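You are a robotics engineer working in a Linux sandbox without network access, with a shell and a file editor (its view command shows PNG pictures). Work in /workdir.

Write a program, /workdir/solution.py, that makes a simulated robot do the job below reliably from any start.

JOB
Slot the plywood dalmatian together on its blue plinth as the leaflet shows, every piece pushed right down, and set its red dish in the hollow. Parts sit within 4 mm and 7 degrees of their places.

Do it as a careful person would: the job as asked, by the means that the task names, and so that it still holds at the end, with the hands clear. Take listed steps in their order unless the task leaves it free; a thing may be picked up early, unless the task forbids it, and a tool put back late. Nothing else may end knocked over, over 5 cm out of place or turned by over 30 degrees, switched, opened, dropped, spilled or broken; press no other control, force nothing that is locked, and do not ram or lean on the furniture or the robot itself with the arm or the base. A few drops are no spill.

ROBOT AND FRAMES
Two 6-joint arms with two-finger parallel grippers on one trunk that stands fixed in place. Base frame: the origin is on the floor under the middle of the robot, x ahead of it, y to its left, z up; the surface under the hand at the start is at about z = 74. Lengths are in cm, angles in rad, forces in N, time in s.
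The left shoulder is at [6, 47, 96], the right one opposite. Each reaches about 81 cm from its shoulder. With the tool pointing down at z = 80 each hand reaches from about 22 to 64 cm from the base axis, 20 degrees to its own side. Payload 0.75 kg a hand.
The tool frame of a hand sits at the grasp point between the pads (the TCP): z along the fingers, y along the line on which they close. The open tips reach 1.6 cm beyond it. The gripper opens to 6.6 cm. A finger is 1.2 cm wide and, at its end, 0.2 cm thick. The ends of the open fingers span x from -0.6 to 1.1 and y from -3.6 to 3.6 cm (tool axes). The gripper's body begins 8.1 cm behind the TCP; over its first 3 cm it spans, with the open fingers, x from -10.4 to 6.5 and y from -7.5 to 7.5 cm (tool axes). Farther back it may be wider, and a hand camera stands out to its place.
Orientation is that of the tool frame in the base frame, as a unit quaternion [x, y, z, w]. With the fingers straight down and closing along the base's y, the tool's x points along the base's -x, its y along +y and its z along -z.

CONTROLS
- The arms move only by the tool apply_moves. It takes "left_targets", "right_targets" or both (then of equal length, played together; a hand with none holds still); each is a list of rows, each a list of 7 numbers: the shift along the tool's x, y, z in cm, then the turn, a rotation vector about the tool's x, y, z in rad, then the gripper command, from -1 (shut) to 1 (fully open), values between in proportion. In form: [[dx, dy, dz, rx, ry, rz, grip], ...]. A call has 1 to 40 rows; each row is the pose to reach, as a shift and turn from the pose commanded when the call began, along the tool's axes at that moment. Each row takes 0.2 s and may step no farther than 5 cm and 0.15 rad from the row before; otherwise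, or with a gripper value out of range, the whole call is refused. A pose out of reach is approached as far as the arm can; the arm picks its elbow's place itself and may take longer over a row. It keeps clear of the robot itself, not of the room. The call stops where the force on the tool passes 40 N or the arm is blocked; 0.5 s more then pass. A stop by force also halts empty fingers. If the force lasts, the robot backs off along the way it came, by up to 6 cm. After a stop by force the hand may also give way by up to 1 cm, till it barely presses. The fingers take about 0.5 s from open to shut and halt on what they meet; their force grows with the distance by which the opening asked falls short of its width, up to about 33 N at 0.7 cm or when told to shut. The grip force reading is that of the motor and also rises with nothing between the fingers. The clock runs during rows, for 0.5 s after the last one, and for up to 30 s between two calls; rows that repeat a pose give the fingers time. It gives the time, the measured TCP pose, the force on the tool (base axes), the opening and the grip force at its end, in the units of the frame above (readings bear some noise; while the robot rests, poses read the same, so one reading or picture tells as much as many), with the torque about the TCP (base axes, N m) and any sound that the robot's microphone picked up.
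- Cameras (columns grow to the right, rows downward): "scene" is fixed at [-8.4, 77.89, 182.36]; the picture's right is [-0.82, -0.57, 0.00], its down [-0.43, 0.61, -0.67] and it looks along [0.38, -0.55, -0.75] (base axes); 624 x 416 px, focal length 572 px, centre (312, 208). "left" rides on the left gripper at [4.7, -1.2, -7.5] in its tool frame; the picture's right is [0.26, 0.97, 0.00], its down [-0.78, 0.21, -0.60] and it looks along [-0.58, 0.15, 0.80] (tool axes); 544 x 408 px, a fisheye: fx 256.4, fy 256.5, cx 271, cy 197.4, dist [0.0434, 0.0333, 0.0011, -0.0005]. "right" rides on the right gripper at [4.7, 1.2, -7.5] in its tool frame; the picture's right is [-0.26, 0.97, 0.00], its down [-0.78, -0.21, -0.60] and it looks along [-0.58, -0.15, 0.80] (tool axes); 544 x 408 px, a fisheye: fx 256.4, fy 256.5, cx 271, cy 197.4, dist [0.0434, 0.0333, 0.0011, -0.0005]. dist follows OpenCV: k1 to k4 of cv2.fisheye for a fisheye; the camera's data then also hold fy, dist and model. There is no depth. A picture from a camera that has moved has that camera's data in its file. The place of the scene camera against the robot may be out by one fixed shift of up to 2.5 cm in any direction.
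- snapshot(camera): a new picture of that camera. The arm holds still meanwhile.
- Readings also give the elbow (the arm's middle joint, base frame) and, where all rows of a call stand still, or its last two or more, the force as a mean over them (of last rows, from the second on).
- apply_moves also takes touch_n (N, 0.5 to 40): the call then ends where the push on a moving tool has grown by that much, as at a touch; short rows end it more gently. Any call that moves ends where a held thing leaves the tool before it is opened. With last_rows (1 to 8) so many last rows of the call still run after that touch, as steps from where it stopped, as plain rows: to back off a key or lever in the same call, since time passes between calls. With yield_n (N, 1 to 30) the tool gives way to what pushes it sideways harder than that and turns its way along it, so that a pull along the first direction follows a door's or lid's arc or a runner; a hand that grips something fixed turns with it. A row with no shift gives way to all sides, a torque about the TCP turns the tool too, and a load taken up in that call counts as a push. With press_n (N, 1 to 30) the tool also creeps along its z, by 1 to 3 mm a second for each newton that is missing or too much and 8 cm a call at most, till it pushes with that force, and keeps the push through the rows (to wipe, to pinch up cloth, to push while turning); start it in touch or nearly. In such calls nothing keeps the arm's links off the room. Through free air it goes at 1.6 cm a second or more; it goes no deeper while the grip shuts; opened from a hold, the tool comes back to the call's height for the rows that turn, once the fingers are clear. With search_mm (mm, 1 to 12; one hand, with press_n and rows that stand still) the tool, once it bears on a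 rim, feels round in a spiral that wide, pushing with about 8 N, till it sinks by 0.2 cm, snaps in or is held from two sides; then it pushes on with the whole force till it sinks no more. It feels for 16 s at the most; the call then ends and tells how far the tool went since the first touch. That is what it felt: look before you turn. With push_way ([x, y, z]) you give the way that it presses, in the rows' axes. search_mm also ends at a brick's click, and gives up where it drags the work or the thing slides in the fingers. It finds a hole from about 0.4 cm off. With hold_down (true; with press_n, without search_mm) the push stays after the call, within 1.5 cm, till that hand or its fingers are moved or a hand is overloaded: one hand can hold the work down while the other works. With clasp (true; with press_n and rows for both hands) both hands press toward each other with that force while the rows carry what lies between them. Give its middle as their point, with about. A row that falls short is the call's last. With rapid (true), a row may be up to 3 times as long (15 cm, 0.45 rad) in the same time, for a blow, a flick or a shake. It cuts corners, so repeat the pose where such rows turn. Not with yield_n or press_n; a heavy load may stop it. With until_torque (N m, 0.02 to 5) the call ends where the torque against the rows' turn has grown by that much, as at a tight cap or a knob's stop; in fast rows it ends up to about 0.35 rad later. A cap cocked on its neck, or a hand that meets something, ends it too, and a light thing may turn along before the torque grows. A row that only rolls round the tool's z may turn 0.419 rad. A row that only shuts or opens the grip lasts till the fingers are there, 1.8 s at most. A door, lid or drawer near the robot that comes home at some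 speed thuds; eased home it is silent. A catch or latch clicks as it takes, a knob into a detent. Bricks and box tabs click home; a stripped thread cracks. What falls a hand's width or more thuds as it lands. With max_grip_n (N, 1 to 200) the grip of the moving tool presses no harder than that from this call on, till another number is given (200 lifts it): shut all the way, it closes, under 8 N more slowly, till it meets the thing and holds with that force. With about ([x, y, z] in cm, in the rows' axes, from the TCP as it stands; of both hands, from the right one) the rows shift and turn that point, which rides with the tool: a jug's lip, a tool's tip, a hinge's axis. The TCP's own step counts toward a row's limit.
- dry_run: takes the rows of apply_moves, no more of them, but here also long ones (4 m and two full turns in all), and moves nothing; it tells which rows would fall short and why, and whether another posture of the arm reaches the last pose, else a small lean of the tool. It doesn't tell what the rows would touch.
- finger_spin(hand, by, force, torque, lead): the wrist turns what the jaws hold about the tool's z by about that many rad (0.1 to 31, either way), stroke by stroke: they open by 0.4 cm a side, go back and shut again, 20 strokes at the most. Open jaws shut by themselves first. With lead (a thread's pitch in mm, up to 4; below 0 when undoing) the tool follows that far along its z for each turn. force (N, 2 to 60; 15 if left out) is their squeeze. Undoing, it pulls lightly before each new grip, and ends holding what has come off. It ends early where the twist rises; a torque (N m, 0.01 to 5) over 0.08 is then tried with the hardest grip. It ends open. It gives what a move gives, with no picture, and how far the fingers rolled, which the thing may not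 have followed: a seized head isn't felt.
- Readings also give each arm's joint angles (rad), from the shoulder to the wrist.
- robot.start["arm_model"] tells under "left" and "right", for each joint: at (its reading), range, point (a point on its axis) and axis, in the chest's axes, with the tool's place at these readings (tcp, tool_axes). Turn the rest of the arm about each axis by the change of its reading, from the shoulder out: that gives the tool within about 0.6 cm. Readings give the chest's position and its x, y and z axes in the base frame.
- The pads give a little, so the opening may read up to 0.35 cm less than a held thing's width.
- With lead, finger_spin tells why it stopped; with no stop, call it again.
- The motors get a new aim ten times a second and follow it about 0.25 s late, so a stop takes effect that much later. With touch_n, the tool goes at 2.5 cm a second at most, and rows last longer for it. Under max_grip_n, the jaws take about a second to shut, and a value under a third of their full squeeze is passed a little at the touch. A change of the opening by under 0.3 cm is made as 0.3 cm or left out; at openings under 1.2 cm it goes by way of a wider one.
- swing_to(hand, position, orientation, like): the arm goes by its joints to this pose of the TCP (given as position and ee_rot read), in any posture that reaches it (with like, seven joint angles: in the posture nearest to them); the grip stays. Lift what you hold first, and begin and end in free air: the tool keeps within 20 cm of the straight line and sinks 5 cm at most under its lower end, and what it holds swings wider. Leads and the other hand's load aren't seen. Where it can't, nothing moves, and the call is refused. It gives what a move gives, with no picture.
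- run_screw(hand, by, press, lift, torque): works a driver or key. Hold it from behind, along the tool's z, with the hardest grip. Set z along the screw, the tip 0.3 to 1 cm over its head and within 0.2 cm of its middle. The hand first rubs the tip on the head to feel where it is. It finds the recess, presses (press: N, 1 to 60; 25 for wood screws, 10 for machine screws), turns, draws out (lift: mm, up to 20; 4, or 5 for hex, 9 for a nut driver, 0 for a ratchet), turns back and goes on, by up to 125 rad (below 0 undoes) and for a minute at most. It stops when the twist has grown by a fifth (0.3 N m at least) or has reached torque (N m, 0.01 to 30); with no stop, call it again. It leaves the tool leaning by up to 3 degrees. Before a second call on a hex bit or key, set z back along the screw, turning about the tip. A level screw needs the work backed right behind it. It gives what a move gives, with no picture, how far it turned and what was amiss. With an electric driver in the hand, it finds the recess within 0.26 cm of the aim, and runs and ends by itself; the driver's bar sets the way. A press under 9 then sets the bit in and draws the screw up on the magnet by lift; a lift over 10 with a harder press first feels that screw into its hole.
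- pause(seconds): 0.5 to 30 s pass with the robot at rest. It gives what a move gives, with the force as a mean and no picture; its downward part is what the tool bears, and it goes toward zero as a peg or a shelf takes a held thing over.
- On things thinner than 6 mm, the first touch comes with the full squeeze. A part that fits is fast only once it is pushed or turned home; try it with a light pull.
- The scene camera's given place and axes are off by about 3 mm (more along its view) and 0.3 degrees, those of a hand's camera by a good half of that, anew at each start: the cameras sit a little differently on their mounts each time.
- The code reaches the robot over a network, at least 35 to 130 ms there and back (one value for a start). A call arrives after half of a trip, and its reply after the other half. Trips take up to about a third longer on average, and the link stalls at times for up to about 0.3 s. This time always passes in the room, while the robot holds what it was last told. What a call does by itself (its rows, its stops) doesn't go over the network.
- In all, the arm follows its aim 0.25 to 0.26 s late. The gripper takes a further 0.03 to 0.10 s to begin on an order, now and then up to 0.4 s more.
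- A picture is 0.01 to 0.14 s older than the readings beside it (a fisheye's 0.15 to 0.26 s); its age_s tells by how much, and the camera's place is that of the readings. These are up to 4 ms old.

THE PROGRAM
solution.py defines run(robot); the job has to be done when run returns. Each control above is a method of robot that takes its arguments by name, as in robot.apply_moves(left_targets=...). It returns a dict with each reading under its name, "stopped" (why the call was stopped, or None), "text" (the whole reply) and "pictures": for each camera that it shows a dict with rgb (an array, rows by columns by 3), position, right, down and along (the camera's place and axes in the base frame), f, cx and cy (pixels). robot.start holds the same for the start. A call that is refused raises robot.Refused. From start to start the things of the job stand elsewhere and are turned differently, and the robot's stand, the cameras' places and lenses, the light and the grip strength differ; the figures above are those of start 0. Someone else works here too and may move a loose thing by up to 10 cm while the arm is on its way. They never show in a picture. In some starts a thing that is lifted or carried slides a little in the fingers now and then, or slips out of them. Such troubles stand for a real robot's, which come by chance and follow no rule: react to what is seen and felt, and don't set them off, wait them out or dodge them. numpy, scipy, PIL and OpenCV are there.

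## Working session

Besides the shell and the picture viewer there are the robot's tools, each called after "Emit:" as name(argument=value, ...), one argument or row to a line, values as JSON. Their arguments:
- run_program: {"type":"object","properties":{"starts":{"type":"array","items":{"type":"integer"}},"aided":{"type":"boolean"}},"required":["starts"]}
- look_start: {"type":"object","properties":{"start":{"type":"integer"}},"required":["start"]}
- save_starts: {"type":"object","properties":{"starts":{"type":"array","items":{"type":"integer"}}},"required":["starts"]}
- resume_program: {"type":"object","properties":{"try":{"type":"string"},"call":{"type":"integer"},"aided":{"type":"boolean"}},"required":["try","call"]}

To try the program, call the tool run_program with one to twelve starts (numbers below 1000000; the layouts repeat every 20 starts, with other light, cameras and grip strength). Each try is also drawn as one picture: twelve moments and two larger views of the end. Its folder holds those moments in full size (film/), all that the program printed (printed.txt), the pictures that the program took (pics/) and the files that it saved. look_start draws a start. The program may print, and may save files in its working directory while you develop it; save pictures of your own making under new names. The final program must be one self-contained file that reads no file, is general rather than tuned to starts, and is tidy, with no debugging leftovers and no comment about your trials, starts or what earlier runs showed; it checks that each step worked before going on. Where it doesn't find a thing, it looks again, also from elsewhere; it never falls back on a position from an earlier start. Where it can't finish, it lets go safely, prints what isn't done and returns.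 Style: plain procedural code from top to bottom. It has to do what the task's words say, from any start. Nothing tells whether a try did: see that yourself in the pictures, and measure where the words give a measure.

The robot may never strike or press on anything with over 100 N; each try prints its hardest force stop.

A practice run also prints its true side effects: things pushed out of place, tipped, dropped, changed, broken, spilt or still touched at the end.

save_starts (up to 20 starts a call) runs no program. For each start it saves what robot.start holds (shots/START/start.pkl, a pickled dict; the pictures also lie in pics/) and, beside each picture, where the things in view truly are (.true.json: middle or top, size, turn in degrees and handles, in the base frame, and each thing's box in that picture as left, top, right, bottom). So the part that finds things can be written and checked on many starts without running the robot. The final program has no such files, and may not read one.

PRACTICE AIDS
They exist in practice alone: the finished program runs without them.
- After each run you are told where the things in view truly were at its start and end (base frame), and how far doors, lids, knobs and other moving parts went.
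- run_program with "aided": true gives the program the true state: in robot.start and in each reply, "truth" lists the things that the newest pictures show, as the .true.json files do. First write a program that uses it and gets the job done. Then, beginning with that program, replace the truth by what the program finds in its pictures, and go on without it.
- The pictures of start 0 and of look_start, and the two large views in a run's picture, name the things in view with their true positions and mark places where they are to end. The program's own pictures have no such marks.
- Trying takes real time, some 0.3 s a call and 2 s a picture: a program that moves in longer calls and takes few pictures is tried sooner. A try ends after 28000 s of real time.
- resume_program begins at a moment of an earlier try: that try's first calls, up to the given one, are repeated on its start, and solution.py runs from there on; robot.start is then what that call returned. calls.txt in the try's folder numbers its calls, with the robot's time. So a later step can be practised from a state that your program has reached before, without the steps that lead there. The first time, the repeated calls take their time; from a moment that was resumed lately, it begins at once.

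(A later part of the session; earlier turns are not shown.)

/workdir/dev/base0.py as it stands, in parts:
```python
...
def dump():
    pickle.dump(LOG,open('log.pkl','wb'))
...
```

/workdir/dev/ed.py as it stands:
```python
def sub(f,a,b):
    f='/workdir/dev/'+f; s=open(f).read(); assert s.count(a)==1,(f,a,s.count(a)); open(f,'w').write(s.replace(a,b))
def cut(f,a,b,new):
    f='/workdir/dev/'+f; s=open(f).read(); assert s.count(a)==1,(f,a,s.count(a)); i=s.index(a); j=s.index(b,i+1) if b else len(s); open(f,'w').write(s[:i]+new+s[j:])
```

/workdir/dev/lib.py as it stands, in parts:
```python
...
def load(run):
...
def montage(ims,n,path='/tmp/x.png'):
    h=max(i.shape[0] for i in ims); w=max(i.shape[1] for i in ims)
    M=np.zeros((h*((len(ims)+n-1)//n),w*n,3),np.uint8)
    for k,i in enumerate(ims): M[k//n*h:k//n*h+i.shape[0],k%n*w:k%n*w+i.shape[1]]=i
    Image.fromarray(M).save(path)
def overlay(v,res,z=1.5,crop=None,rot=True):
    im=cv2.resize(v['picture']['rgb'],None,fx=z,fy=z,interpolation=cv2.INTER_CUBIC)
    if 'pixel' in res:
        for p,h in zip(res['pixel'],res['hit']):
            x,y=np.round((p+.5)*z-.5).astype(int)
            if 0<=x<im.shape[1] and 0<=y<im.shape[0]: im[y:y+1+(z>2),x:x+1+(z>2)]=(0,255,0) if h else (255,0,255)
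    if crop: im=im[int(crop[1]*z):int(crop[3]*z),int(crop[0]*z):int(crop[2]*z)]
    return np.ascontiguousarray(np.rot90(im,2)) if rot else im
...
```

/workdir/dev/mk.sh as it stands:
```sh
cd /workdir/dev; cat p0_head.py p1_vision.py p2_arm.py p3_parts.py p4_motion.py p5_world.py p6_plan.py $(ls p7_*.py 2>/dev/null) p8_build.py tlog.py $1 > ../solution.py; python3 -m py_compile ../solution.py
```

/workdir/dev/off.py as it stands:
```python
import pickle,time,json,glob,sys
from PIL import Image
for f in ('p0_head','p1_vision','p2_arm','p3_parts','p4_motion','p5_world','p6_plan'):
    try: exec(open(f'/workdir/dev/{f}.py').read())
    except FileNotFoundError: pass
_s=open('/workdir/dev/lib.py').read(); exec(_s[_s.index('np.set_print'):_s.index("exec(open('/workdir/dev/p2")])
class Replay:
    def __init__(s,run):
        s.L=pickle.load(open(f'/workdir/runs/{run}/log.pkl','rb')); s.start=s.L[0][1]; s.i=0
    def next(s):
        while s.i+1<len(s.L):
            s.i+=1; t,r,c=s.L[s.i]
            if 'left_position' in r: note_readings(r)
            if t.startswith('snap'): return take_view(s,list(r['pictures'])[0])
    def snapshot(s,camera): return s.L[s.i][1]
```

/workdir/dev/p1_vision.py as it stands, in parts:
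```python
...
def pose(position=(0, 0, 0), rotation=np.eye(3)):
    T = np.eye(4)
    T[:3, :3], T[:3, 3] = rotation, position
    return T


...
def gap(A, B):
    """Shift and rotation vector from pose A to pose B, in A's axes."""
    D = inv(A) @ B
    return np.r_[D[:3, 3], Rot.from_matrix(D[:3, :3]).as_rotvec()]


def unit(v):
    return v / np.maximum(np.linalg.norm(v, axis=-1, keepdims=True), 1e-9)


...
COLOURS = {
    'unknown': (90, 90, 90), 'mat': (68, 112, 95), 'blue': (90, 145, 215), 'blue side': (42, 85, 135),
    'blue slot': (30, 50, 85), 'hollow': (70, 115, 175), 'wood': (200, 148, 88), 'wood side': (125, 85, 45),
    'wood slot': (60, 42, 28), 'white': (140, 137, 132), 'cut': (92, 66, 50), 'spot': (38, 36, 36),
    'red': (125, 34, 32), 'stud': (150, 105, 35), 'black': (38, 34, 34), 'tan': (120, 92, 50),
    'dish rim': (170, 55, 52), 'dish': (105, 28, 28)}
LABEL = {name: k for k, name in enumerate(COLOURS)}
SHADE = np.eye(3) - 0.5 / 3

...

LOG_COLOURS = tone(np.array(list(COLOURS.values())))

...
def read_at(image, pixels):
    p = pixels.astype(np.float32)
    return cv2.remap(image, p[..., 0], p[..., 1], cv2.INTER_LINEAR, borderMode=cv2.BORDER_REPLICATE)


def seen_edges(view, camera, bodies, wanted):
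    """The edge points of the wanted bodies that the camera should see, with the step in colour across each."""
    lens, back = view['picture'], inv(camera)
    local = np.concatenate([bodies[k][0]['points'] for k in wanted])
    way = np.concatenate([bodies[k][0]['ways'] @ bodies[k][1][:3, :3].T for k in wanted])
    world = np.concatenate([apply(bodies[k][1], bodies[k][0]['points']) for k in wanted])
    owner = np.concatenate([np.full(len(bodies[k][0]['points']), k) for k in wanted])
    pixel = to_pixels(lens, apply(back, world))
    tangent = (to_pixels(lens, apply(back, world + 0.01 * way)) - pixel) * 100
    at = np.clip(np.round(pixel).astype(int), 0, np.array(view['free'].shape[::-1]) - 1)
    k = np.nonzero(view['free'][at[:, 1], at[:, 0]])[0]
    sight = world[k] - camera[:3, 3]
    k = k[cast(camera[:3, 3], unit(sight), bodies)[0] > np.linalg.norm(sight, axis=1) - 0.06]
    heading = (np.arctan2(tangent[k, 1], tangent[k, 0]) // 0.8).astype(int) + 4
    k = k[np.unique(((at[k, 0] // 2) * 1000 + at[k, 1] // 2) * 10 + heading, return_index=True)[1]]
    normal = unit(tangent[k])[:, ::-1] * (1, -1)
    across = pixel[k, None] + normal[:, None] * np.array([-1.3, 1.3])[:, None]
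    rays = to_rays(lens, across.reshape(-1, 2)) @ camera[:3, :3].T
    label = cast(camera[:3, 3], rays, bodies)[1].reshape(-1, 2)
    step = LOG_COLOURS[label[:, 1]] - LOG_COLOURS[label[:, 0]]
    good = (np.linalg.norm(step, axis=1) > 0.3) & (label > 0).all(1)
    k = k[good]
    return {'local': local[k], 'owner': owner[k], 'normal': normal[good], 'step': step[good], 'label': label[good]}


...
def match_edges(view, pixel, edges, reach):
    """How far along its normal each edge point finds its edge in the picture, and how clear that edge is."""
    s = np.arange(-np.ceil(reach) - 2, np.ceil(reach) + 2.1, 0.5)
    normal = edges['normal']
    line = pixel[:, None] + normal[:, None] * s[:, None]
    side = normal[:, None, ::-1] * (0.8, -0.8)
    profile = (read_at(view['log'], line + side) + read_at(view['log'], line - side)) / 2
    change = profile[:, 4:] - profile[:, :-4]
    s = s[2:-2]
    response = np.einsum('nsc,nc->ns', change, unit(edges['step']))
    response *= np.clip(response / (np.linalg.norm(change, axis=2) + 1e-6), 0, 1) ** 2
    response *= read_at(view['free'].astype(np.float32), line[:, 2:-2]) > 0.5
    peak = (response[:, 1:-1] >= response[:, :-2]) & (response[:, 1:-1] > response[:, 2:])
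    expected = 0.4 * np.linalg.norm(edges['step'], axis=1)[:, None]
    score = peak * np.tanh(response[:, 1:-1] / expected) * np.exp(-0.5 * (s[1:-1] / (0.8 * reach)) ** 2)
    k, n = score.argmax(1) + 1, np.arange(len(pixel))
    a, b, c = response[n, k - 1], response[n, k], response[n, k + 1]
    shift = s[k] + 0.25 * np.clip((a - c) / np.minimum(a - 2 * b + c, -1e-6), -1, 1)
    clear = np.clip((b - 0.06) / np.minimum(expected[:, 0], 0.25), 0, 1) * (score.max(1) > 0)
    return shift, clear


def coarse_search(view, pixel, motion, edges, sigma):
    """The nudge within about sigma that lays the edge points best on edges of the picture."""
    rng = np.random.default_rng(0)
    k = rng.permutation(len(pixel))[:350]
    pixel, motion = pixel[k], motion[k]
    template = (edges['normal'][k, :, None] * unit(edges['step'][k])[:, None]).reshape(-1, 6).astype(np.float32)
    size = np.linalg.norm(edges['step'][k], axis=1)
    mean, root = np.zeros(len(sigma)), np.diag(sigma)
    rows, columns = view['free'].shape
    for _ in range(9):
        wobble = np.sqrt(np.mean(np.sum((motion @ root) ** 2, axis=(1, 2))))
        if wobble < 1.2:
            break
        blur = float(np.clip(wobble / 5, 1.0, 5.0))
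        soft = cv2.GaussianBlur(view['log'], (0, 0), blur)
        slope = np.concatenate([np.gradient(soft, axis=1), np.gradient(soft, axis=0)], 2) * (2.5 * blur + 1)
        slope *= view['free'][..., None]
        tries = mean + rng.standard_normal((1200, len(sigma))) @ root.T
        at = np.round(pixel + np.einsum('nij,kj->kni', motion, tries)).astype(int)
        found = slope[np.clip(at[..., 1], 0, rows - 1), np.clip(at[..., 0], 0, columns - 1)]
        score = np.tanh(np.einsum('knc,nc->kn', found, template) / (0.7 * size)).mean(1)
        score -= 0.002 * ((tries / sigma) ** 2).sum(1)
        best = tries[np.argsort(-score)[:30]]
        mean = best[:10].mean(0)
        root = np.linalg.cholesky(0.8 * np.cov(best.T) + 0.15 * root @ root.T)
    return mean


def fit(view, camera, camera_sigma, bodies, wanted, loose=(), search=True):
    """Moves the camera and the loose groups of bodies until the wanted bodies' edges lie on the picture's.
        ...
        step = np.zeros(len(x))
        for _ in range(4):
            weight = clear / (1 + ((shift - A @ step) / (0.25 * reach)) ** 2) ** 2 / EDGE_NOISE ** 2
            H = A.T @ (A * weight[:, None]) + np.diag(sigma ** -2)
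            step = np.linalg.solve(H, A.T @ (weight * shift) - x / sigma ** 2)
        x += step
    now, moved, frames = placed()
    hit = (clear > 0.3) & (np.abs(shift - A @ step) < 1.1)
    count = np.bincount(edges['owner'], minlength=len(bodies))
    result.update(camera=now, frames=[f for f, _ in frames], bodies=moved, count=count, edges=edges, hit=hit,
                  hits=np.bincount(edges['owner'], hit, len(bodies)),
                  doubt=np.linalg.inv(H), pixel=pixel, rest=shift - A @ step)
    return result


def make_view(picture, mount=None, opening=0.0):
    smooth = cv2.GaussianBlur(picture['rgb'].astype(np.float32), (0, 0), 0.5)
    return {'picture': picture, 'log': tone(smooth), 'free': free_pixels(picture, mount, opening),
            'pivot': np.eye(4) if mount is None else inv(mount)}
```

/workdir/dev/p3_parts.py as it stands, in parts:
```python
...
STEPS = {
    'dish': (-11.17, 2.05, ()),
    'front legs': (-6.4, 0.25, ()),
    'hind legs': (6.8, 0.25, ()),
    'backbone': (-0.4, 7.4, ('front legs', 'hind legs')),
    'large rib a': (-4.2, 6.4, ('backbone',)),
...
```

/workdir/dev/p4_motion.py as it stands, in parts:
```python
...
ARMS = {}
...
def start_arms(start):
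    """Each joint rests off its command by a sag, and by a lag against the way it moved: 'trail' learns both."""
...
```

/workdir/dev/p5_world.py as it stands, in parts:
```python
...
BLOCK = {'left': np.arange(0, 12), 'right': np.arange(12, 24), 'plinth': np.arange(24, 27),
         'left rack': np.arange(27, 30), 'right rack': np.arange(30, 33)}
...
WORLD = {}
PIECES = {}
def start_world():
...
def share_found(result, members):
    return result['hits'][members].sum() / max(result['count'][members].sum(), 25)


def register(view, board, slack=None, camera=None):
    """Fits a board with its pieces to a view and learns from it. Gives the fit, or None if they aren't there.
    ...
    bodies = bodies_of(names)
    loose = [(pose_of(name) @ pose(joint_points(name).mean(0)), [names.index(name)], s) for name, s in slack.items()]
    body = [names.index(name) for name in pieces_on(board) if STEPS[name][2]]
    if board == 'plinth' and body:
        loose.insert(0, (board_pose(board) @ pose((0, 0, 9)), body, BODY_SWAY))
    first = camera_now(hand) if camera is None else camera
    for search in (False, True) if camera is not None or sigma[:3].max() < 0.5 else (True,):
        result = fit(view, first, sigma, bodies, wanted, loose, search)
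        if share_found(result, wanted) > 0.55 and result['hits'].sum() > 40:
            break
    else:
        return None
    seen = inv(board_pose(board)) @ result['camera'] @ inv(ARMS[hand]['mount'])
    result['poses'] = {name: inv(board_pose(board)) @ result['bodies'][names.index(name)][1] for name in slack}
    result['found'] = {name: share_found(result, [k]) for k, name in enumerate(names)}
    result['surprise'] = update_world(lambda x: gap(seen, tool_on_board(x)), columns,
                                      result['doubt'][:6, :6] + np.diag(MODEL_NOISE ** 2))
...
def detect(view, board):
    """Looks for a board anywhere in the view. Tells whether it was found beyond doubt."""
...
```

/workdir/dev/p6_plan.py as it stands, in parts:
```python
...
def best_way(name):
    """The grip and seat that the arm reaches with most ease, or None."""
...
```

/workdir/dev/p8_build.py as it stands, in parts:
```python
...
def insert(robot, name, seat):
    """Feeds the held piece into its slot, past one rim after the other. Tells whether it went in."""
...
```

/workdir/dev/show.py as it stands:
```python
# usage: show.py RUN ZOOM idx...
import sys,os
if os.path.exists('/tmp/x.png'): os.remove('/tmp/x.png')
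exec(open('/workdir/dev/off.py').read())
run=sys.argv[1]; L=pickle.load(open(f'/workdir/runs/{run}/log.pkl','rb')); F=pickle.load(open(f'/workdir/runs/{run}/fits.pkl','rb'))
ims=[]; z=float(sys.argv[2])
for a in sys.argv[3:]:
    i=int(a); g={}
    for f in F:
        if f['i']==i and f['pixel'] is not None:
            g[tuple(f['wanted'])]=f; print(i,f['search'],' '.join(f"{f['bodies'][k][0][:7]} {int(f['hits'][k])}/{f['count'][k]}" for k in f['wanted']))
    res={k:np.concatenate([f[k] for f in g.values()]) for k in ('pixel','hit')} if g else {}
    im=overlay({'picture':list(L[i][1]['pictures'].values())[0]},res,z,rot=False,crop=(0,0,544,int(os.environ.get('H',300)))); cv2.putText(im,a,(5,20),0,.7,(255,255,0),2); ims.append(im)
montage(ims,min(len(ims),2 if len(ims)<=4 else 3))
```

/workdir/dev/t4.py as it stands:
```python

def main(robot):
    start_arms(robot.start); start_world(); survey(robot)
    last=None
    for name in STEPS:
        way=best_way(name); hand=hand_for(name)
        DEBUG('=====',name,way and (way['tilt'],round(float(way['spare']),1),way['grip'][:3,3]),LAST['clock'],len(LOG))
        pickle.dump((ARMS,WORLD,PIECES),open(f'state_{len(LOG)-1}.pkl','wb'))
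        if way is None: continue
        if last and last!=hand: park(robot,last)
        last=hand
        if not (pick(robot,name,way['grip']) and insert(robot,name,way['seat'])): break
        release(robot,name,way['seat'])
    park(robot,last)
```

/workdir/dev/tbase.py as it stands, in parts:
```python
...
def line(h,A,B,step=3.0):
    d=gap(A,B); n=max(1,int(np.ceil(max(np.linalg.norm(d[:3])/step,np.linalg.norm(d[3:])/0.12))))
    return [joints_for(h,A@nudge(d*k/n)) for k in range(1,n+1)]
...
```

```bash
cd /workdir/dev; cat > /tmp/a.py <<'E'
exec(open('/workdir/dev/off.py').read())
a=pickle.load(open('/tmp/rp/args_313_11.pkl','rb')); v=a[0]; v['log']=make_view(v['picture'])['log']
r=fit(v,*a[1:]); e=r['edges']; names=list(COLOURS)
import collections
d=collections.defaultdict(list)
ch=read_at(v['picture']['rgb'].astype(np.float32),(r['pixel'][:,None]+e['normal'][:,None]*np.array([-2,2])[:,None]))
for l,h,c,rest in zip(e['label'],r['hit'],ch,r['rest']):
    if l[0]>l[1]: l=l[::-1]; c=c[::-1]
    d[(names[l[0]],names[l[1]])].append((h,abs(rest)<1.1,*c.ravel()))
for k,x in d.items(): x=np.array(x); print(k,len(x),x[:,:2].mean(0),np.median(x[:,2:],0).round())
montage([overlay(v,r,4,rot=False,crop=(0,0,400,260))],1)
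E
python3 /tmp/a.py
```

```text
('mat', 'cut') 95 [0.76 0.83] [ 79. 103.  90.  96.  75.  58.]
('white', 'cut') 395 [0.41 0.59] [84. 82. 75. 95. 75. 59.]
('white', 'spot') 196 [0.92 0.94] [75. 74. 69. 20. 21. 20.]
('mat', 'white') 69 [0.45 0.62] [ 75. 102.  89.  87.  88.  79.]
('cut', 'spot') 20 [0.75 0.75] [97. 76. 61. 20. 19. 18.]
('wood side', 'white') 21 [0.86 0.86] [84. 67. 46. 97. 93. 84.]
('wood side', 'cut') 12 [0.08 0.08] [83. 65. 40. 99. 74. 51.]
('wood', 'cut') 6 [1. 1.] [198. 152.  97. 103.  75.  52.]
('wood', 'white') 7 [0.   0.14] [210. 169. 114. 102.  96.  84.]
('blue', 'white') 62 [0.56 0.6 ] [ 98. 140. 184.  89.  91.  97.]
('blue', 'cut') 15 [0.8 0.8] [ 99. 134. 176.  57.  48.  44.]
('blue', 'spot') 3 [0. 0.] [ 96. 126. 161.  61.  61.  64.]
('blue slot', 'cut') 7 [0.43 0.43] [21. 28. 38. 37. 30. 27.]
('blue', 'blue slot') 9 [1. 1.] [51. 70. 91. 41. 43. 46.]
('mat', 'blue') 35 [1. 1.] [ 51.  71.  64. 100. 144. 185.]
```

View /tmp/x.png

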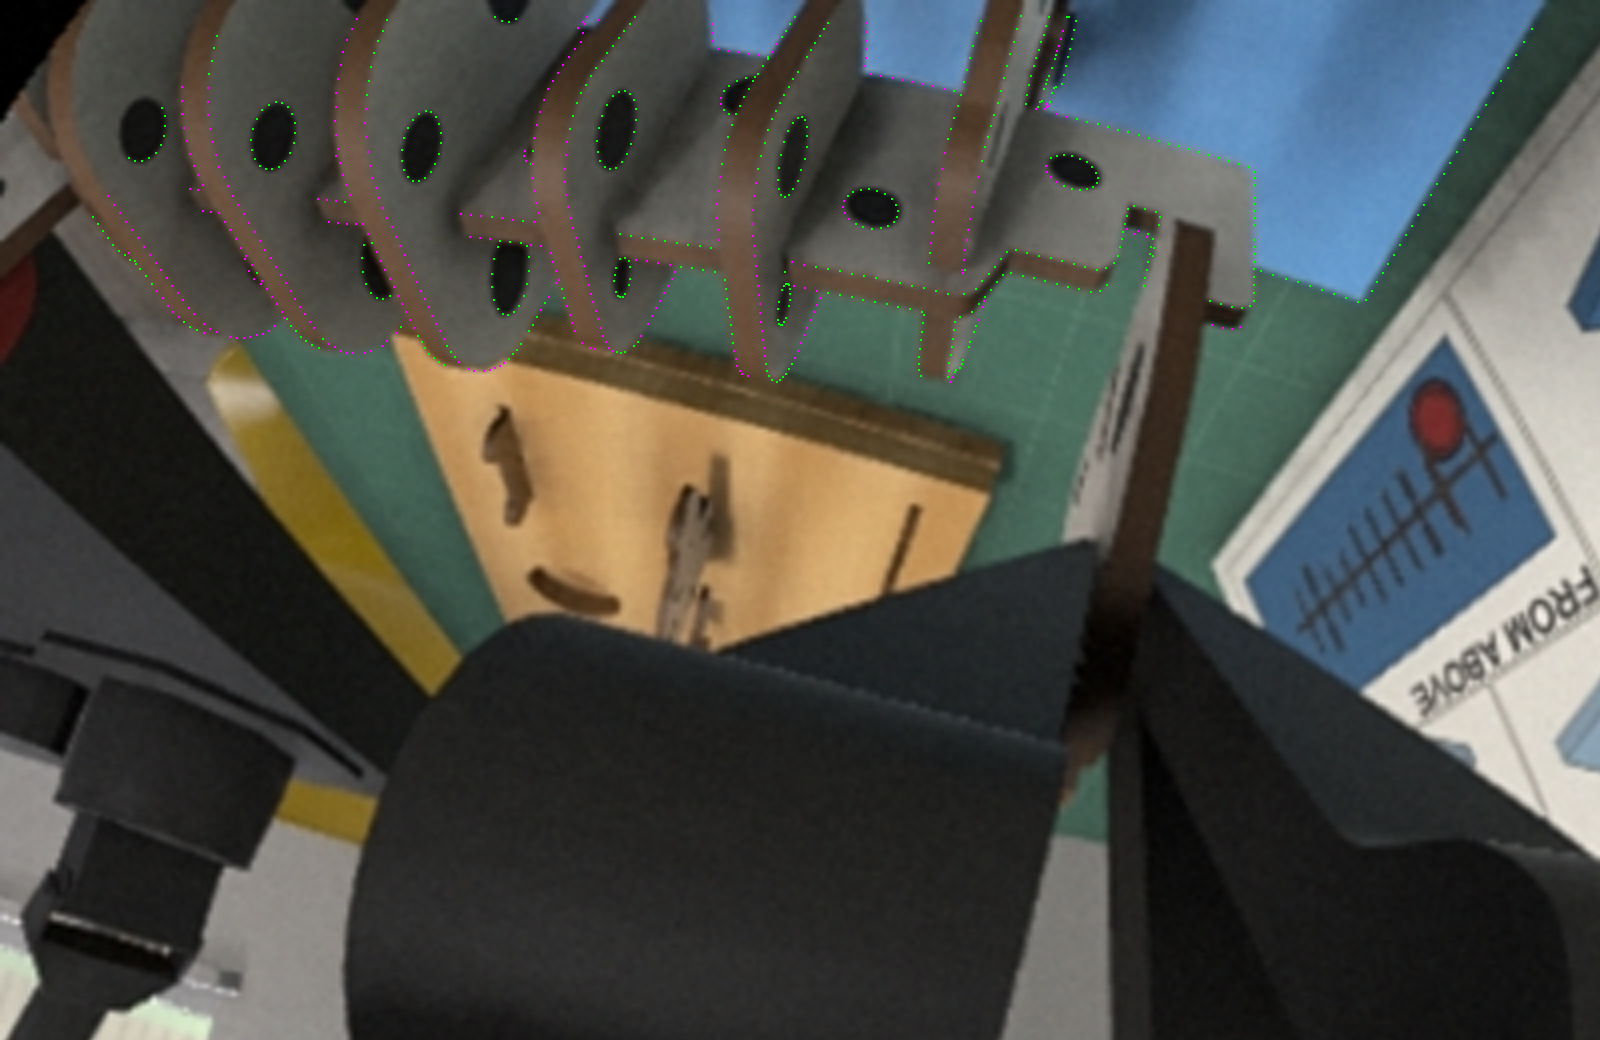

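```bash
cd /workdir/dev; cat > /tmp/e.py <<'E'
import sys; sys.path.insert(0,'/workdir/dev')
from ed import *
cut('p1_vision.py',"SHADE = np.eye(3)","LOG_COLOURS","""TONE_AXES = np.array([(1, 1, 1), (1, 0, -1), (1, -2, 1)]).T / np.sqrt([3, 2, 6]) * (0.75, 1.5, 1.5)


def tone(rgb):
    \"\"\"Brightness and two hues on a log scale. Brightness, which shadows change, counts less.\"\"\"
    return (np.log(rgb + 25.0) @ TONE_AXES).astype(np.float32)


""")
sub('p1_vision.py',"'white': (140, 137, 132), 'cut': (92, 66, 50)","'white': (125, 122, 116), 'cut': (88, 65, 50)")
cut('p1_vision.py',"    response = np.einsum('nsc,nc->ns'","def coarse_search","""    step = 0.75 * edges['step'][:, None]
    hue = np.linalg.norm(step[..., 1:], axis=2)
    unlike = ((change[..., 0] - step[..., 0]) ** 2 / (0.33 ** 2 + (0.35 * step[..., 0]) ** 2)
              + ((change[..., 1:] - step[..., 1:]) ** 2).sum(2) / (0.1 ** 2 + (0.4 * hue) ** 2))
    size = np.linalg.norm(change, axis=2)
    clear = np.clip(size / 0.15 - 0.4, 0, 1) * np.minimum(2 * np.exp(-unlike / 2), 1)
    clear *= read_at(view['free'].astype(np.float32), line[:, 2:-2]) > 0.5
    peak = (size[:, 1:-1] >= size[:, :-2]) & (size[:, 1:-1] > size[:, 2:])
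    score = peak * (clear * np.tanh(size / 0.3) * np.exp(-0.5 * (s / (0.8 * reach)) ** 2))[:, 1:-1]
    k, n = score.argmax(1) + 1, np.arange(len(pixel))
    a, b, c = size[n, k - 1], size[n, k], size[n, k + 1]
    shift = s[k] + 0.25 * np.clip((a - c) / np.minimum(a - 2 * b + c, -1e-6), -1, 1)
    return shift, clear[n, k] * (score.max(1) > 0)


""")
E
python3 /tmp/e.py; python3 /tmp/a.py
```

```text
('mat', 'cut') 91 [0.92 0.99] [ 79. 103.  90.  93.  75.  58.]
('white', 'cut') 396 [0.78 0.96] [84. 82. 75. 95. 75. 59.]
('white', 'spot') 195 [0.92 0.94] [75. 74. 69. 20. 21. 20.]
('mat', 'white') 67 [0.87 0.88] [ 75. 102.  89.  87.  87.  79.]
('cut', 'spot') 20 [0.7 1. ] [97. 76. 62. 20. 19. 17.]
('wood side', 'white') 20 [0.75 0.95] [90. 72. 48. 96. 93. 84.]
('wood side', 'cut') 13 [0.31 0.85] [80. 64. 42. 99. 74. 52.]
('wood', 'cut') 6 [1. 1.] [198. 152.  96. 103.  75.  51.]
('wood', 'white') 7 [1. 1.] [210. 169. 114. 101.  96.  83.]
('blue', 'white') 62 [0.79 0.94] [ 99. 140. 183.  85.  87.  88.]
('blue', 'cut') 15 [1. 1.] [ 98. 133. 176.  58.  47.  44.]
('blue', 'spot') 2 [0. 0.] [ 96. 125. 157.  54.  54.  55.]
('blue slot', 'cut') 6 [0. 0.] [24. 29. 36. 42. 34. 30.]
('blue', 'blue slot') 9 [1. 1.] [47. 66. 85. 48. 48. 50.]
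('mat', 'blue') 35 [1. 1.] [ 49.  70.  66. 100. 149. 193.]
```

```bash
cd /workdir/dev; cat > /tmp/a.py <<'E'
exec(open('/workdir/dev/off.py').read())
a=list(pickle.load(open('/tmp/rp/args_313_11.pkl','rb'))); v=a[0]; v['log']=make_view(v['picture'])['log']
r0=fit(v,*a[1:]); print(r0['hits'].sum(),r0['count'].sum())
rng=np.random.default_rng(0)
for s in (.3,.6,1,2,2,4,4):
    b=list(a); b[1]=pose(unit(rng.normal(size=3)*[1,1,0])*s)@a[1]; r=fit(v,*b[1:]); print(s,round(r['hits'].sum()/r['count'].sum(),2),gap(r0['camera'],r['camera'])[:3])
for run in ('014_start25','009_start11','009_start12','009_start22','009_start7'):
  R=Replay(run); start_arms(R.start); start_world(); WORLD['back']=90; o=[]
  for k in range(10 if run[1]=='0' else 8):
    v=R.next(); hand=v['hand']
    for board in (hand+' rack','plinth'):
        r=board in WORLD['known'] and register(v,board)
        o.append(f"{r['hits'].sum()/r['count'].sum():.2f}" if r else f'{detect(v,board)}'[0])
  print(run,' '.join(o),WORLD['x'][BLOCK['plinth']]*[1,1,57.3])
E
python3 /tmp/a.py; sh mk.sh t4.py
```

```text
782.0 944
0.3 0.82 [0.05 0.02 0.04]
0.6 0.82 [0.03 0.06 0.09]
1 0.82 [ 0.18 -0.06 -0.02]
2 0.33 [-1.98 -0.29 -0.16]
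2 0.32 [-2.04 -0.36 -0.34]
4 0.01 [-3.83  0.2   1.5 ]
4 0.03 [ 2.12 -0.8  -3.42]
014_start25 T F 0.84 T 0.91 0.95 0.81 0.65 F 0.89 T 0.82 0.83 0.68 0.78 0.73 [43.45  2.17  9.1 ]
009_start11 T F 0.84 T F 0.88 0.66 0.93 0.83 0.95 F 0.86 T 0.92 0.74 0.71 0.73 F 0.75 0.70 [ 45.63  14.3  225.93]
009_start12 T F 0.83 T 0.85 0.90 0.80 0.69 0.78 0.75 F 0.89 F 0.92 F 0.91 T 0.90 0.64 1.00 [ 52.91   3.25 212.02]
009_start22 T F 0.83 F 0.87 T 0.84 0.88 0.82 0.89 T F 0.64 0.78 0.82 0.89 0.84 0.63 0.66 F [ 49.74   0.49 261.93]
009_start7 T F 0.78 T 0.95 0.94 0.68 0.97 0.77 0.73 T 0.88 0.67 0.93 F 0.90 0.66 0.85 0.56 0.89 [ 44.25   5.07 338.65]
```

```bash
cd /workdir/dev; cat > /tmp/a.py <<'E'
exec(open('/workdir/dev/off.py').read())
import collections
D=collections.defaultdict(list); names=list(COLOURS)
def rec(v,r):
    e=r['edges']
    ch=read_at(v['log'],(r['pixel'][:,None]+e['normal'][:,None]*np.array([-1,1])[:,None]))
    for l,h,c in zip(e['label'],r['hit'],ch):
        if l[0]>l[1]: l=l[::-1]; c=c[::-1]
        D[(l[0],l[1])].append((h,*(c[1]-c[0])))
for run in ('014_start25','009_start11','009_start12','009_start22','009_start7'):
  R=Replay(run); start_arms(R.start); start_world(); WORLD['back']=90; o=[]
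  for k in range(10 if run[1]=='0' else 8):
    v=R.next(); hand=v['hand']
    for board in (hand+' rack','plinth'):
        r=board in WORLD['known'] and register(v,board)
        if r: rec(v,r)
        else: detect(v,board)
for k,x in sorted(D.items(),key=lambda i:-len(i[1]))[:26]:
    x=np.array(x); print(f'{names[k[0]]:10s}{names[k[1]]:10s}{len(x):6d}',round(x[:,0].mean(),2),'exp',.75*(LOG_COLOURS[k[1]]-LOG_COLOURS[k[0]]),'obs',np.median(x[:,1:],0),'sd',x[:,1:].std(0))
E
python3 /tmp/a.py
```

```text
white     spot        4458 0.88 exp [-0.84 -0.02  0.02] obs [-0.57  0.04 -0.  ] sd [0.26 0.05 0.01]
white     cut         3680 0.79 exp [-0.46  0.28  0.03] obs [-0.53  0.15 -0.02] sd [0.19 0.12 0.03]
mat       blue        3356 0.98 exp [ 0.36 -0.38  0.22] obs [ 0.47 -0.16  0.1 ] sd [0.12 0.04 0.02]
wood      cut         3294 0.61 exp [-0.57 -0.22  0.1 ] obs [-0.39 -0.02  0.03] sd [0.21 0.1  0.02]
wood      white       3039 0.65 exp [-0.11 -0.5   0.07] obs [ 0.11 -0.2   0.03] sd [0.2  0.07 0.01]
mat       wood        2474 0.95 exp [0.34 0.75 0.16] obs [0.41 0.36 0.09] sd [0.19 0.06 0.02]
mat       wood side   2090 0.91 exp [-0.09  0.81  0.17] obs [0.05 0.35 0.06] sd [0.15 0.05 0.01]
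mat       blue side   1924 0.73 exp [-0.08 -0.49  0.18] obs [-0.01 -0.24  0.07] sd [0.16 0.06 0.02]
wood      wood side   1919 0.92 exp [-0.43  0.06  0.01] obs [-0.51  0.05 -0.02] sd [0.17 0.08 0.01]
mat       white       1916 0.88 exp [0.23 0.25 0.23] obs [0.42 0.11 0.11] sd [0.15 0.05 0.03]
blue      blue side   1711 0.92 exp [-0.45 -0.11 -0.03] obs [-0.53 -0.1  -0.03] sd [0.15 0.09 0.02]
blue      blue slot   1417 0.58 exp [-0.76  0.03  0.05] obs [-0.51 -0.11 -0.  ] sd [0.2  0.07 0.01]
mat       cut         1182 0.6 exp [-0.23  0.53  0.26] obs [0.01 0.22 0.12] sd [0.18 0.07 0.03]
dish rim  dish         419 0.32 exp [-0.39 -0.03  0.02] obs [-0.58  0.22  0.1 ] sd [0.29 0.14 0.14]
wood      spot         349 0.13 exp [-0.95 -0.52  0.09] obs [-0.45 -0.09  0.02] sd [0.32 0.08 0.01]
wood      dish rim     173 0.09 exp [-0.42  0.19  0.47] obs [-0.36  0.19  0.23] sd [0.28 0.12 0.05]
cut       black        169 0.85 exp [-0.4  -0.27  0.01] obs [-0.56 -0.16  0.04] sd [0.19 0.05 0.02]
wood      red          160 0.88 exp [-0.7   0.22  0.49] obs [-0.77  0.4   0.23] sd [0.19 0.1  0.07]
cut       red          151 0.53 exp [-0.13  0.44  0.39] obs [-0.18  0.25  0.25] sd [0.26 0.13 0.08]
cut       tan          138 0.14 exp [ 0.17  0.2  -0.13] obs [ 0.22 -0.04 -0.02] sd [0.18 0.08 0.02]
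red       stud         127 0.81 exp [ 0.32  0.08 -0.63] obs [ 0.44 -0.16 -0.23] sd [0.09 0.07 0.06]
cut       spot         114 0.38 exp [-0.38 -0.3  -0.01] obs [-0.13 -0.14  0.02] sd [0.33 0.11 0.02]
wood      black         97 0.22 exp [-0.97 -0.5   0.11] obs [-0.64 -0.01  0.02] sd [0.23 0.06 0.02]
wood      tan           61 0.54 exp [-0.4  -0.02 -0.03] obs [-0.14 -0.01 -0.  ] sd [0.22 0.09 0.02]
mat       red           29 0.93 exp [-0.36  0.97  0.65] obs [-0.19  0.64  0.35] sd [0.12 0.12 0.08]
wood      dish          15 0.2 exp [-0.81  0.17  0.49] obs [-0.64  0.28  0.25] sd [0.31 0.14 0.07]
```

```bash
cd /workdir/dev; cat > /tmp/e.py <<'E'
import sys; sys.path.insert(0,'/workdir/dev')
from ed import *
cut('p1_vision.py',"    step = 0.75 * edges['step'][:, None]","    size = np.linalg.norm(change","""    step = edges['step'][:, None] * (0.75, 0.4, 0.4)
    unlike = ((change - step) ** 2 / (np.array([0.33, 0.085, 0.05]) ** 2 + (0.4 * step) ** 2)).sum(2)
""")
sub('p1_vision.py',"np.clip(size / 0.15 - 0.4, 0, 1) * np.minimum(2 * np.exp(-unlike / 2), 1)","np.clip(size / 0.12 - 0.4, 0, 1) * np.minimum(3 * np.exp(-unlike / 2), 1)")
sub('p1_vision.py',"'wood': (200, 148, 88)","'wood': (190, 145, 92)")
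E
python3 /tmp/e.py; python3 /tmp/a.py; cat > /tmp/b.py <<'E'
exec(open('/workdir/dev/off.py').read())
a=list(pickle.load(open('/tmp/rp/args_313_11.pkl','rb'))); v=a[0]; v['log']=make_view(v['picture'])['log']
r0=fit(v,*a[1:]); print(r0['hits'].sum(),r0['count'].sum())
rng=np.random.default_rng(0)
for s in (.3,.6,1,2,2,4,4):
    b=list(a); b[1]=pose(unit(rng.normal(size=3)*[1,1,0])*s)@a[1]; r=fit(v,*b[1:]); print(s,round(r['hits'].sum()/r['count'].sum(),2),gap(r0['camera'],r['camera'])[:3])
for run in ('014_start25','009_start11','009_start12','009_start22','009_start7'):
  R=Replay(run); start_arms(R.start); start_world(); WORLD['back']=90; o=[]
  for k in range(10 if run[1]=='0' else 8):
    v=R.next(); hand=v['hand']
    for board in (hand+' rack','plinth'):
        r=board in WORLD['known'] and register(v,board)
        o.append(f"{r['hits'].sum()/r['count'].sum():.2f}" if r else f'{detect(v,board)}'[0])
  print(run,' '.join(o),WORLD['x'][BLOCK['plinth']]*[1,1,57.3])
E
python3 /tmp/b.py
```

```text
white     spot        4442 0.9 exp [-0.84 -0.02  0.02] obs [-0.57  0.04 -0.  ] sd [0.26 0.05 0.01]
white     cut         3691 0.78 exp [-0.46  0.28  0.03] obs [-0.53  0.15 -0.02] sd [0.19 0.12 0.03]
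mat       blue        3366 0.98 exp [ 0.36 -0.38  0.22] obs [ 0.47 -0.16  0.1 ] sd [0.12 0.04 0.02]
wood      cut         3268 0.78 exp [-0.56 -0.16  0.08] obs [-0.4  -0.02  0.03] sd [0.21 0.1  0.02]
wood      white       3034 0.86 exp [-0.1  -0.43  0.05] obs [ 0.12 -0.2   0.03] sd [0.2  0.07 0.01]
mat       wood        2462 0.98 exp [0.33 0.69 0.18] obs [0.42 0.35 0.09] sd [0.19 0.06 0.02]
mat       wood side   2093 0.93 exp [-0.09  0.81  0.17] obs [0.05 0.35 0.06] sd [0.15 0.05 0.01]
wood      wood side   1923 0.92 exp [-0.43  0.12 -0.  ] obs [-0.51  0.05 -0.02] sd [0.17 0.08 0.01]
mat       white       1918 0.91 exp [0.23 0.25 0.23] obs [0.42 0.11 0.11] sd [0.15 0.05 0.03]
mat       blue side   1878 0.76 exp [-0.08 -0.49  0.18] obs [-0.01 -0.24  0.07] sd [0.15 0.06 0.02]
blue      blue side   1669 0.91 exp [-0.45 -0.11 -0.03] obs [-0.53 -0.1  -0.03] sd [0.15 0.09 0.02]
blue      blue slot   1404 0.58 exp [-0.76  0.03  0.05] obs [-0.5  -0.11 -0.  ] sd [0.19 0.07 0.01]
mat       cut         1193 0.64 exp [-0.23  0.53  0.26] obs [0.01 0.22 0.12] sd [0.18 0.07 0.03]
dish rim  dish         422 0.29 exp [-0.39 -0.03  0.02] obs [-0.57  0.22  0.09] sd [0.29 0.15 0.14]
wood      spot         353 0.75 exp [-0.94 -0.46  0.08] obs [-0.45 -0.09  0.02] sd [0.32 0.08 0.01]
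cut       black        176 0.85 exp [-0.4  -0.27  0.01] obs [-0.56 -0.16  0.04] sd [0.19 0.05 0.02]
wood      dish rim     171 0.07 exp [-0.41  0.26  0.46] obs [-0.36  0.19  0.23] sd [0.28 0.12 0.05]
wood      red          167 0.2 exp [-0.69  0.29  0.48] obs [-0.76  0.39  0.23] sd [0.19 0.1  0.07]
cut       red          147 0.53 exp [-0.13  0.44  0.39] obs [-0.17  0.25  0.26] sd [0.26 0.12 0.08]
cut       tan          134 0.37 exp [ 0.17  0.2  -0.13] obs [ 0.22 -0.04 -0.02] sd [0.18 0.07 0.02]
red       stud         125 0.45 exp [ 0.32  0.08 -0.63] obs [ 0.44 -0.16 -0.23] sd [0.1  0.07 0.06]
cut       spot         111 0.51 exp [-0.38 -0.3  -0.01] obs [-0.15 -0.14  0.02] sd [0.32 0.11 0.02]
wood      black         96 0.48 exp [-0.96 -0.43  0.09] obs [-0.63 -0.01  0.02] sd [0.23 0.06 0.02]
wood      tan           62 0.55 exp [-0.39  0.04 -0.04] obs [-0.16 -0.01 -0.  ] sd [0.22 0.08 0.02]
mat       red           25 1.0 exp [-0.36  0.97  0.65] obs [-0.18  0.64  0.34] sd [0.13 0.12 0.08]
wood      dish          14 0.0 exp [-0.8   0.23  0.48] obs [-0.59  0.26  0.24] sd [0.32 0.14 0.07]
853.0 942
0.3 0.91 [0.05 0.02 0.04]
0.6 0.91 [0.03 0.06 0.08]
1 0.9 [ 0.18 -0.06 -0.02]
2 0.39 [-1.98 -0.29 -0.15]
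2 0.37 [-2.03 -0.37 -0.32]
4 0.06 [-3.78  0.22  1.49]
4 0.06 [ 2.1  -0.81 -3.4 ]
014_start25 T F 0.88 T 0.88 0.97 0.93 0.65 F 0.88 T 0.84 0.88 0.74 0.86 0.75 [43.41  2.19  9.06]
009_start11 T F 0.89 T F 0.88 0.81 0.93 0.89 0.95 F 0.87 T 0.71 0.85 0.74 0.84 F 0.80 F [ 45.66  14.33 225.93]
009_start12 T F 0.87 T 0.86 0.94 0.84 0.73 0.87 0.75 F 0.87 F 0.93 F 0.91 T 0.90 0.68 1.00 [ 52.91   3.25 212.  ]
009_start22 T F 0.87 F 0.90 T 0.87 0.90 0.89 0.88 T F 0.69 0.79 0.87 0.90 0.87 0.64 0.70 F [ 49.77   0.49 261.92]
009_start7 T F 0.82 T 0.95 0.94 0.86 0.97 0.85 0.70 T 0.89 0.69 0.92 F 0.90 0.73 0.84 0.58 0.89 [ 44.2    5.11 338.68]
```

```bash
cd /workdir/dev; cat > /tmp/b.py <<'E'
exec(open('/workdir/dev/off.py').read())
ims=[]
for run in ('014_start25',):
  R=Replay(run); start_arms(R.start); start_world(); WORLD['back']=90; o=[]
  for k in range(8):
    v=R.next(); hand=v['hand']; rs=[]
    for board in (hand+' rack','plinth'):
        r=board in WORLD['known'] and register(v,board)
        if r: rs.append(r)
        else: detect(v,board)
    if k in (3,6): ims.append(overlay(v,{k:np.concatenate([r[k] for r in rs]) for k in ('pixel','hit')},3.5,rot=False,crop=(0,0,544,230)))
montage(ims,1)
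E
python3 /tmp/b.py
```

```text
(no output)
```

View /tmp/x.png

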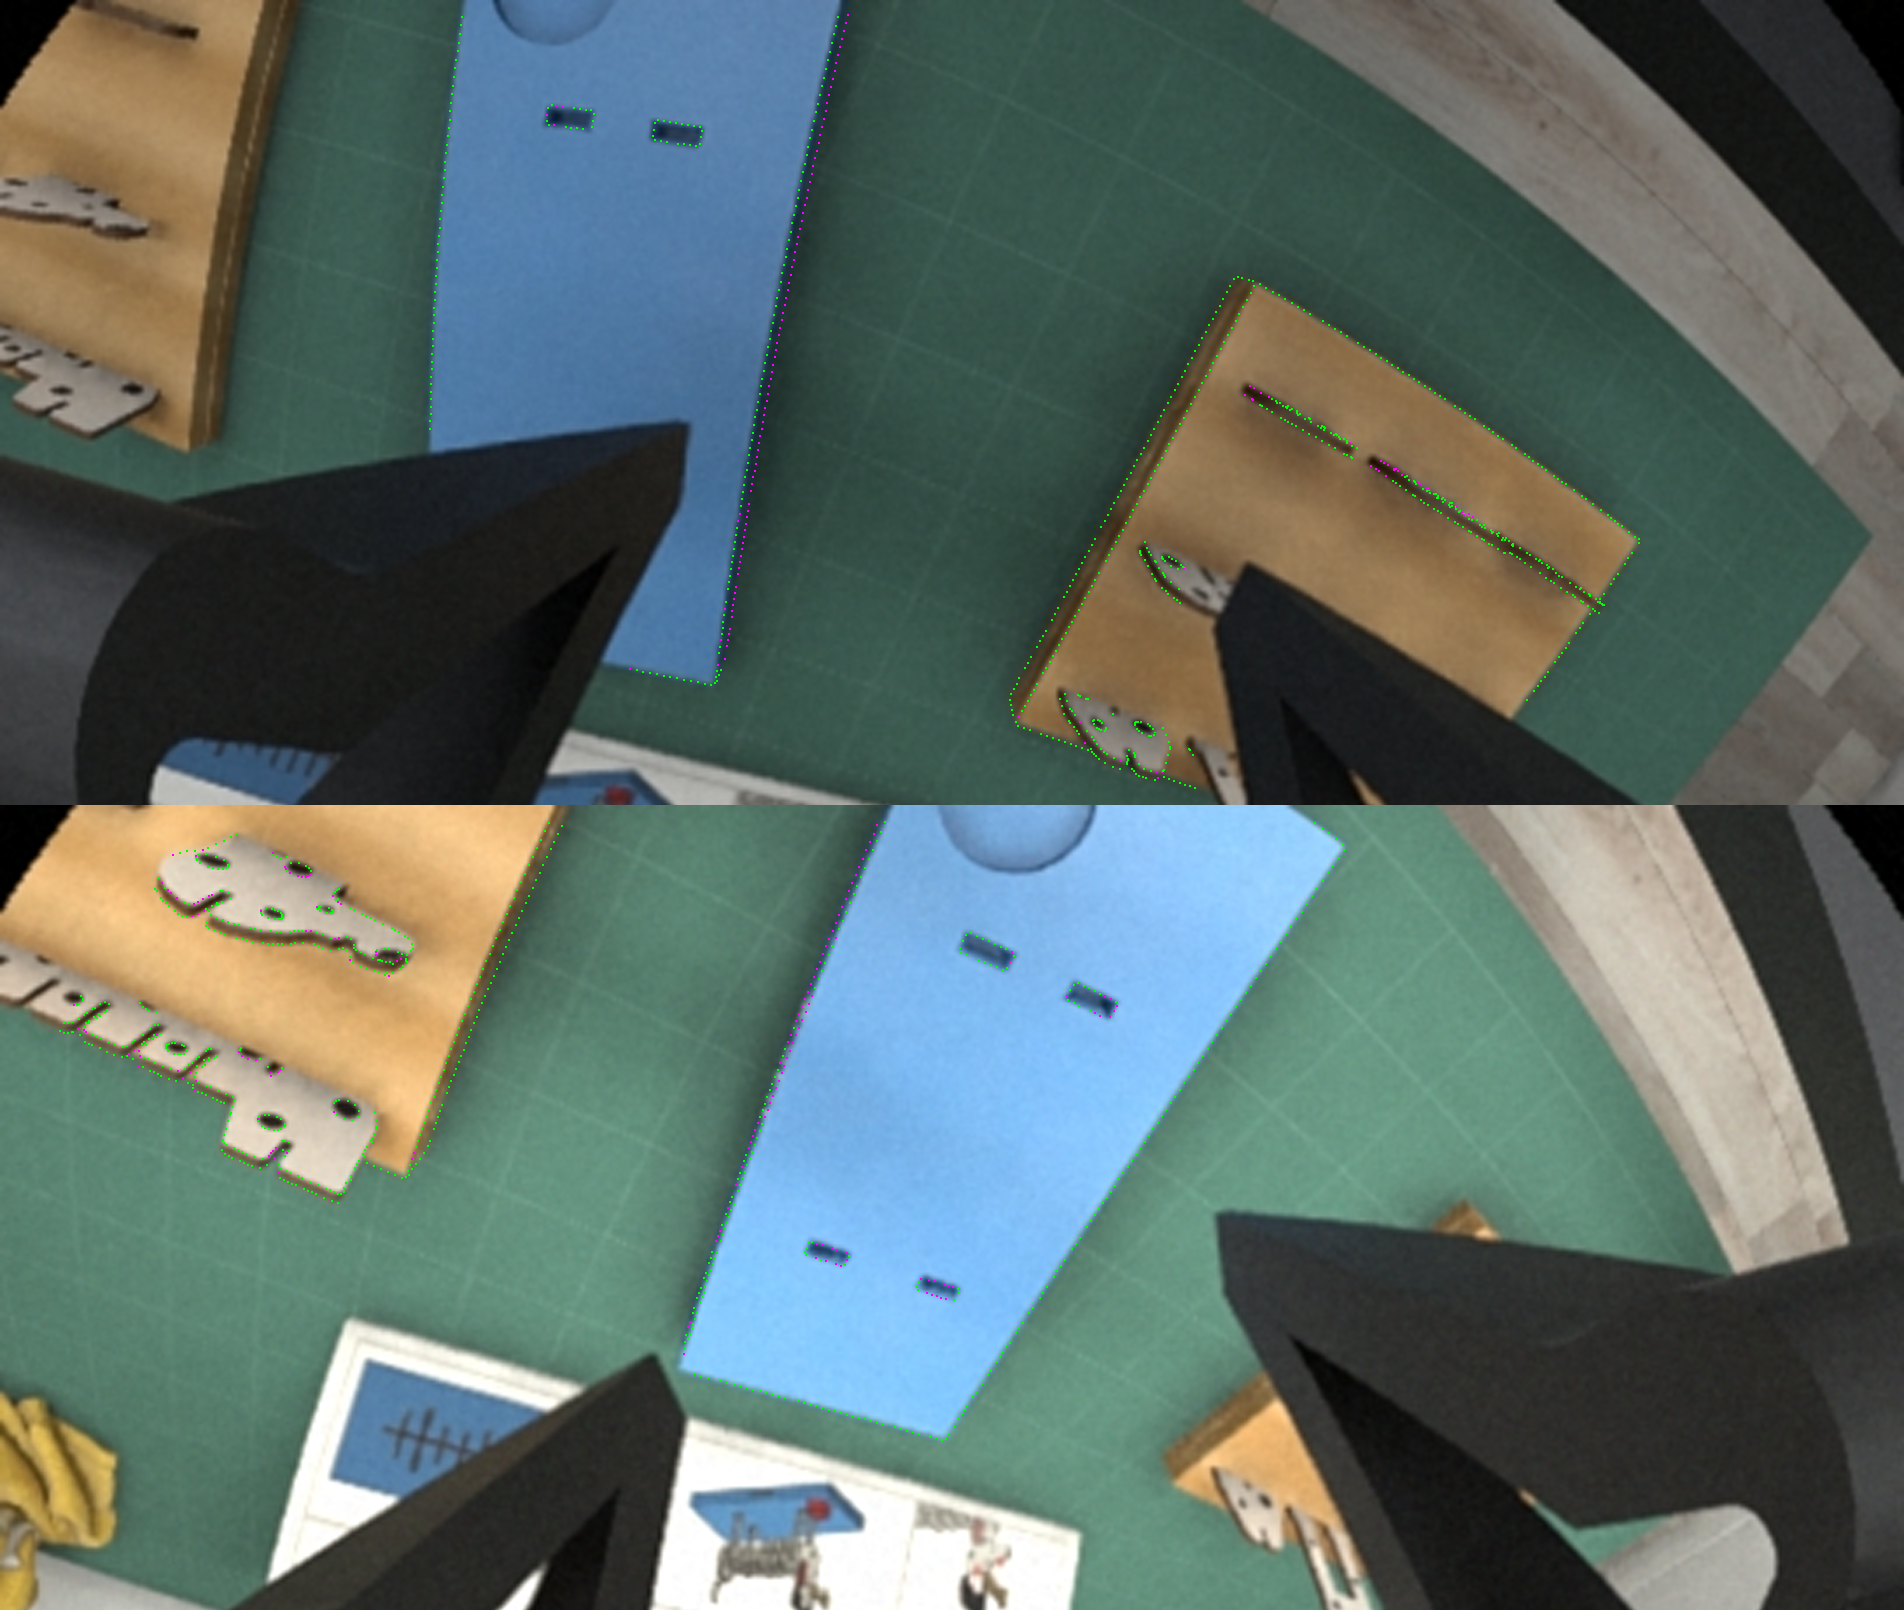

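```bash
cd /workdir/dev; cat > /tmp/e.py <<'E'
import sys; sys.path.insert(0,'/workdir/dev')
from ed import *
sub('p1_vision.py',"    step = edges['step'][:, None] * (0.75, 0.4, 0.4)\n","    step = edges['step'][:, None]\n")
sub('p1_vision.py',"    step = LOG_COLOURS[label[:, 1]] - LOG_COLOURS[label[:, 0]]\n    good = (np.linalg.norm(step, axis=1) > 0.3)","    step = (LOG_COLOURS[label[:, 1]] - LOG_COLOURS[label[:, 0]]) * SHARPNESS\n    good = (np.linalg.norm(step, axis=1) > 0.17)")
sub('p1_vision.py',"\n\ndef tone(rgb):","SHARPNESS = (0.75, 0.45, 0.45)\n\n\ndef tone(rgb):")
sub('p1_vision.py',"(0.7 * size)","(1.1 * size)")
sub('p1_vision.py',"""    count = np.bincount(edges['owner'], minlength=len(bodies))
""","""    worth = np.minimum(np.linalg.norm(edges['step'], axis=1) / 0.45, 1) ** 2
    count = np.bincount(edges['owner'], worth, len(bodies))
""")
sub('p1_vision.py',"np.bincount(edges['owner'], hit, len(bodies))","np.bincount(edges['owner'], hit * worth, len(bodies))")
sub('p1_vision.py',"'red': (125, 34, 32)","'red': (115, 24, 20)")
sub('p1_vision.py',"'dish rim': (170, 55, 52), 'dish': (105, 28, 28)","'dish rim': (175, 52, 48), 'dish': (110, 18, 16)")
sub('p5_world.py',"share_found(result, wanted) > 0.55 and result['hits'].sum() > 40","share_found(result, wanted) > 0.58 and result['hits'].sum() > 30")
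sub('show.py',"""{f['count'][k]}""","""{int(f['count'][k])}""")
E
python3 /tmp/e.py; cat > /tmp/b.py <<'E'
exec(open('/workdir/dev/off.py').read())
for run in ('014_start25','009_start11','009_start12','009_start22','009_start7'):
  R=Replay(run); start_arms(R.start); start_world(); WORLD['back']=90; o=[]
  for k in range(10 if run[1]=='0' else 8):
    v=R.next(); hand=v['hand']
    for board in (hand+' rack','plinth'):
        r=board in WORLD['known'] and register(v,board)
        o.append(f"{r['hits'].sum()/r['count'].sum():.2f}" if r else f'{detect(v,board)}'[0])
  print(run,' '.join(o),WORLD['x'][BLOCK['plinth']]*[1,1,57.3])
  pickle.dump((ARMS,WORLD,PIECES),open(f'/tmp/w_{run}.pkl','wb'))
  if run[1]=='1':
    for n in STEPS:
        w=best_way(n); print(n,w and round(w['spare'],1),end='; ')
E
python3 /tmp/b.py; sh mk.sh t4.py
```

```text
014_start25 T F 0.87 T 0.90 0.96 0.92 0.78 F 0.84 T 0.82 0.88 0.72 0.87 0.76 [43.43  2.19  9.12]
dish 15.8; front legs 12.6; hind legs 4.9; backbone 4.1; large rib a 10.7; large rib b 9.5; large rib c 8.3; small rib a 7.3; small rib b 5.9; collar 8.8; rump 5.3; tail None; head 6.9; bone 11.5; ears 10.6; 009_start11 T F 0.88 T F 0.88 0.79 0.93 0.88 0.93 F 0.82 T 0.65 0.84 0.71 0.85 F 0.84 F [ 45.68  14.32 225.91]
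009_start12 T F 0.87 T 0.87 0.93 0.83 0.82 0.86 0.84 F 0.85 F 0.92 F 0.89 T 0.89 0.73 1.00 [ 52.92   3.25 211.98]
009_start22 T F 0.86 F 0.89 T 0.87 0.89 0.87 0.83 T F 0.71 0.79 0.87 0.87 0.88 0.71 0.75 F [ 49.76   0.47 261.93]
009_start7 T F 0.81 T 0.97 0.91 0.84 0.98 0.83 0.83 T 0.83 0.73 0.90 F 0.89 0.73 0.86 0.61 0.84 [ 44.23   5.05 338.68]
```

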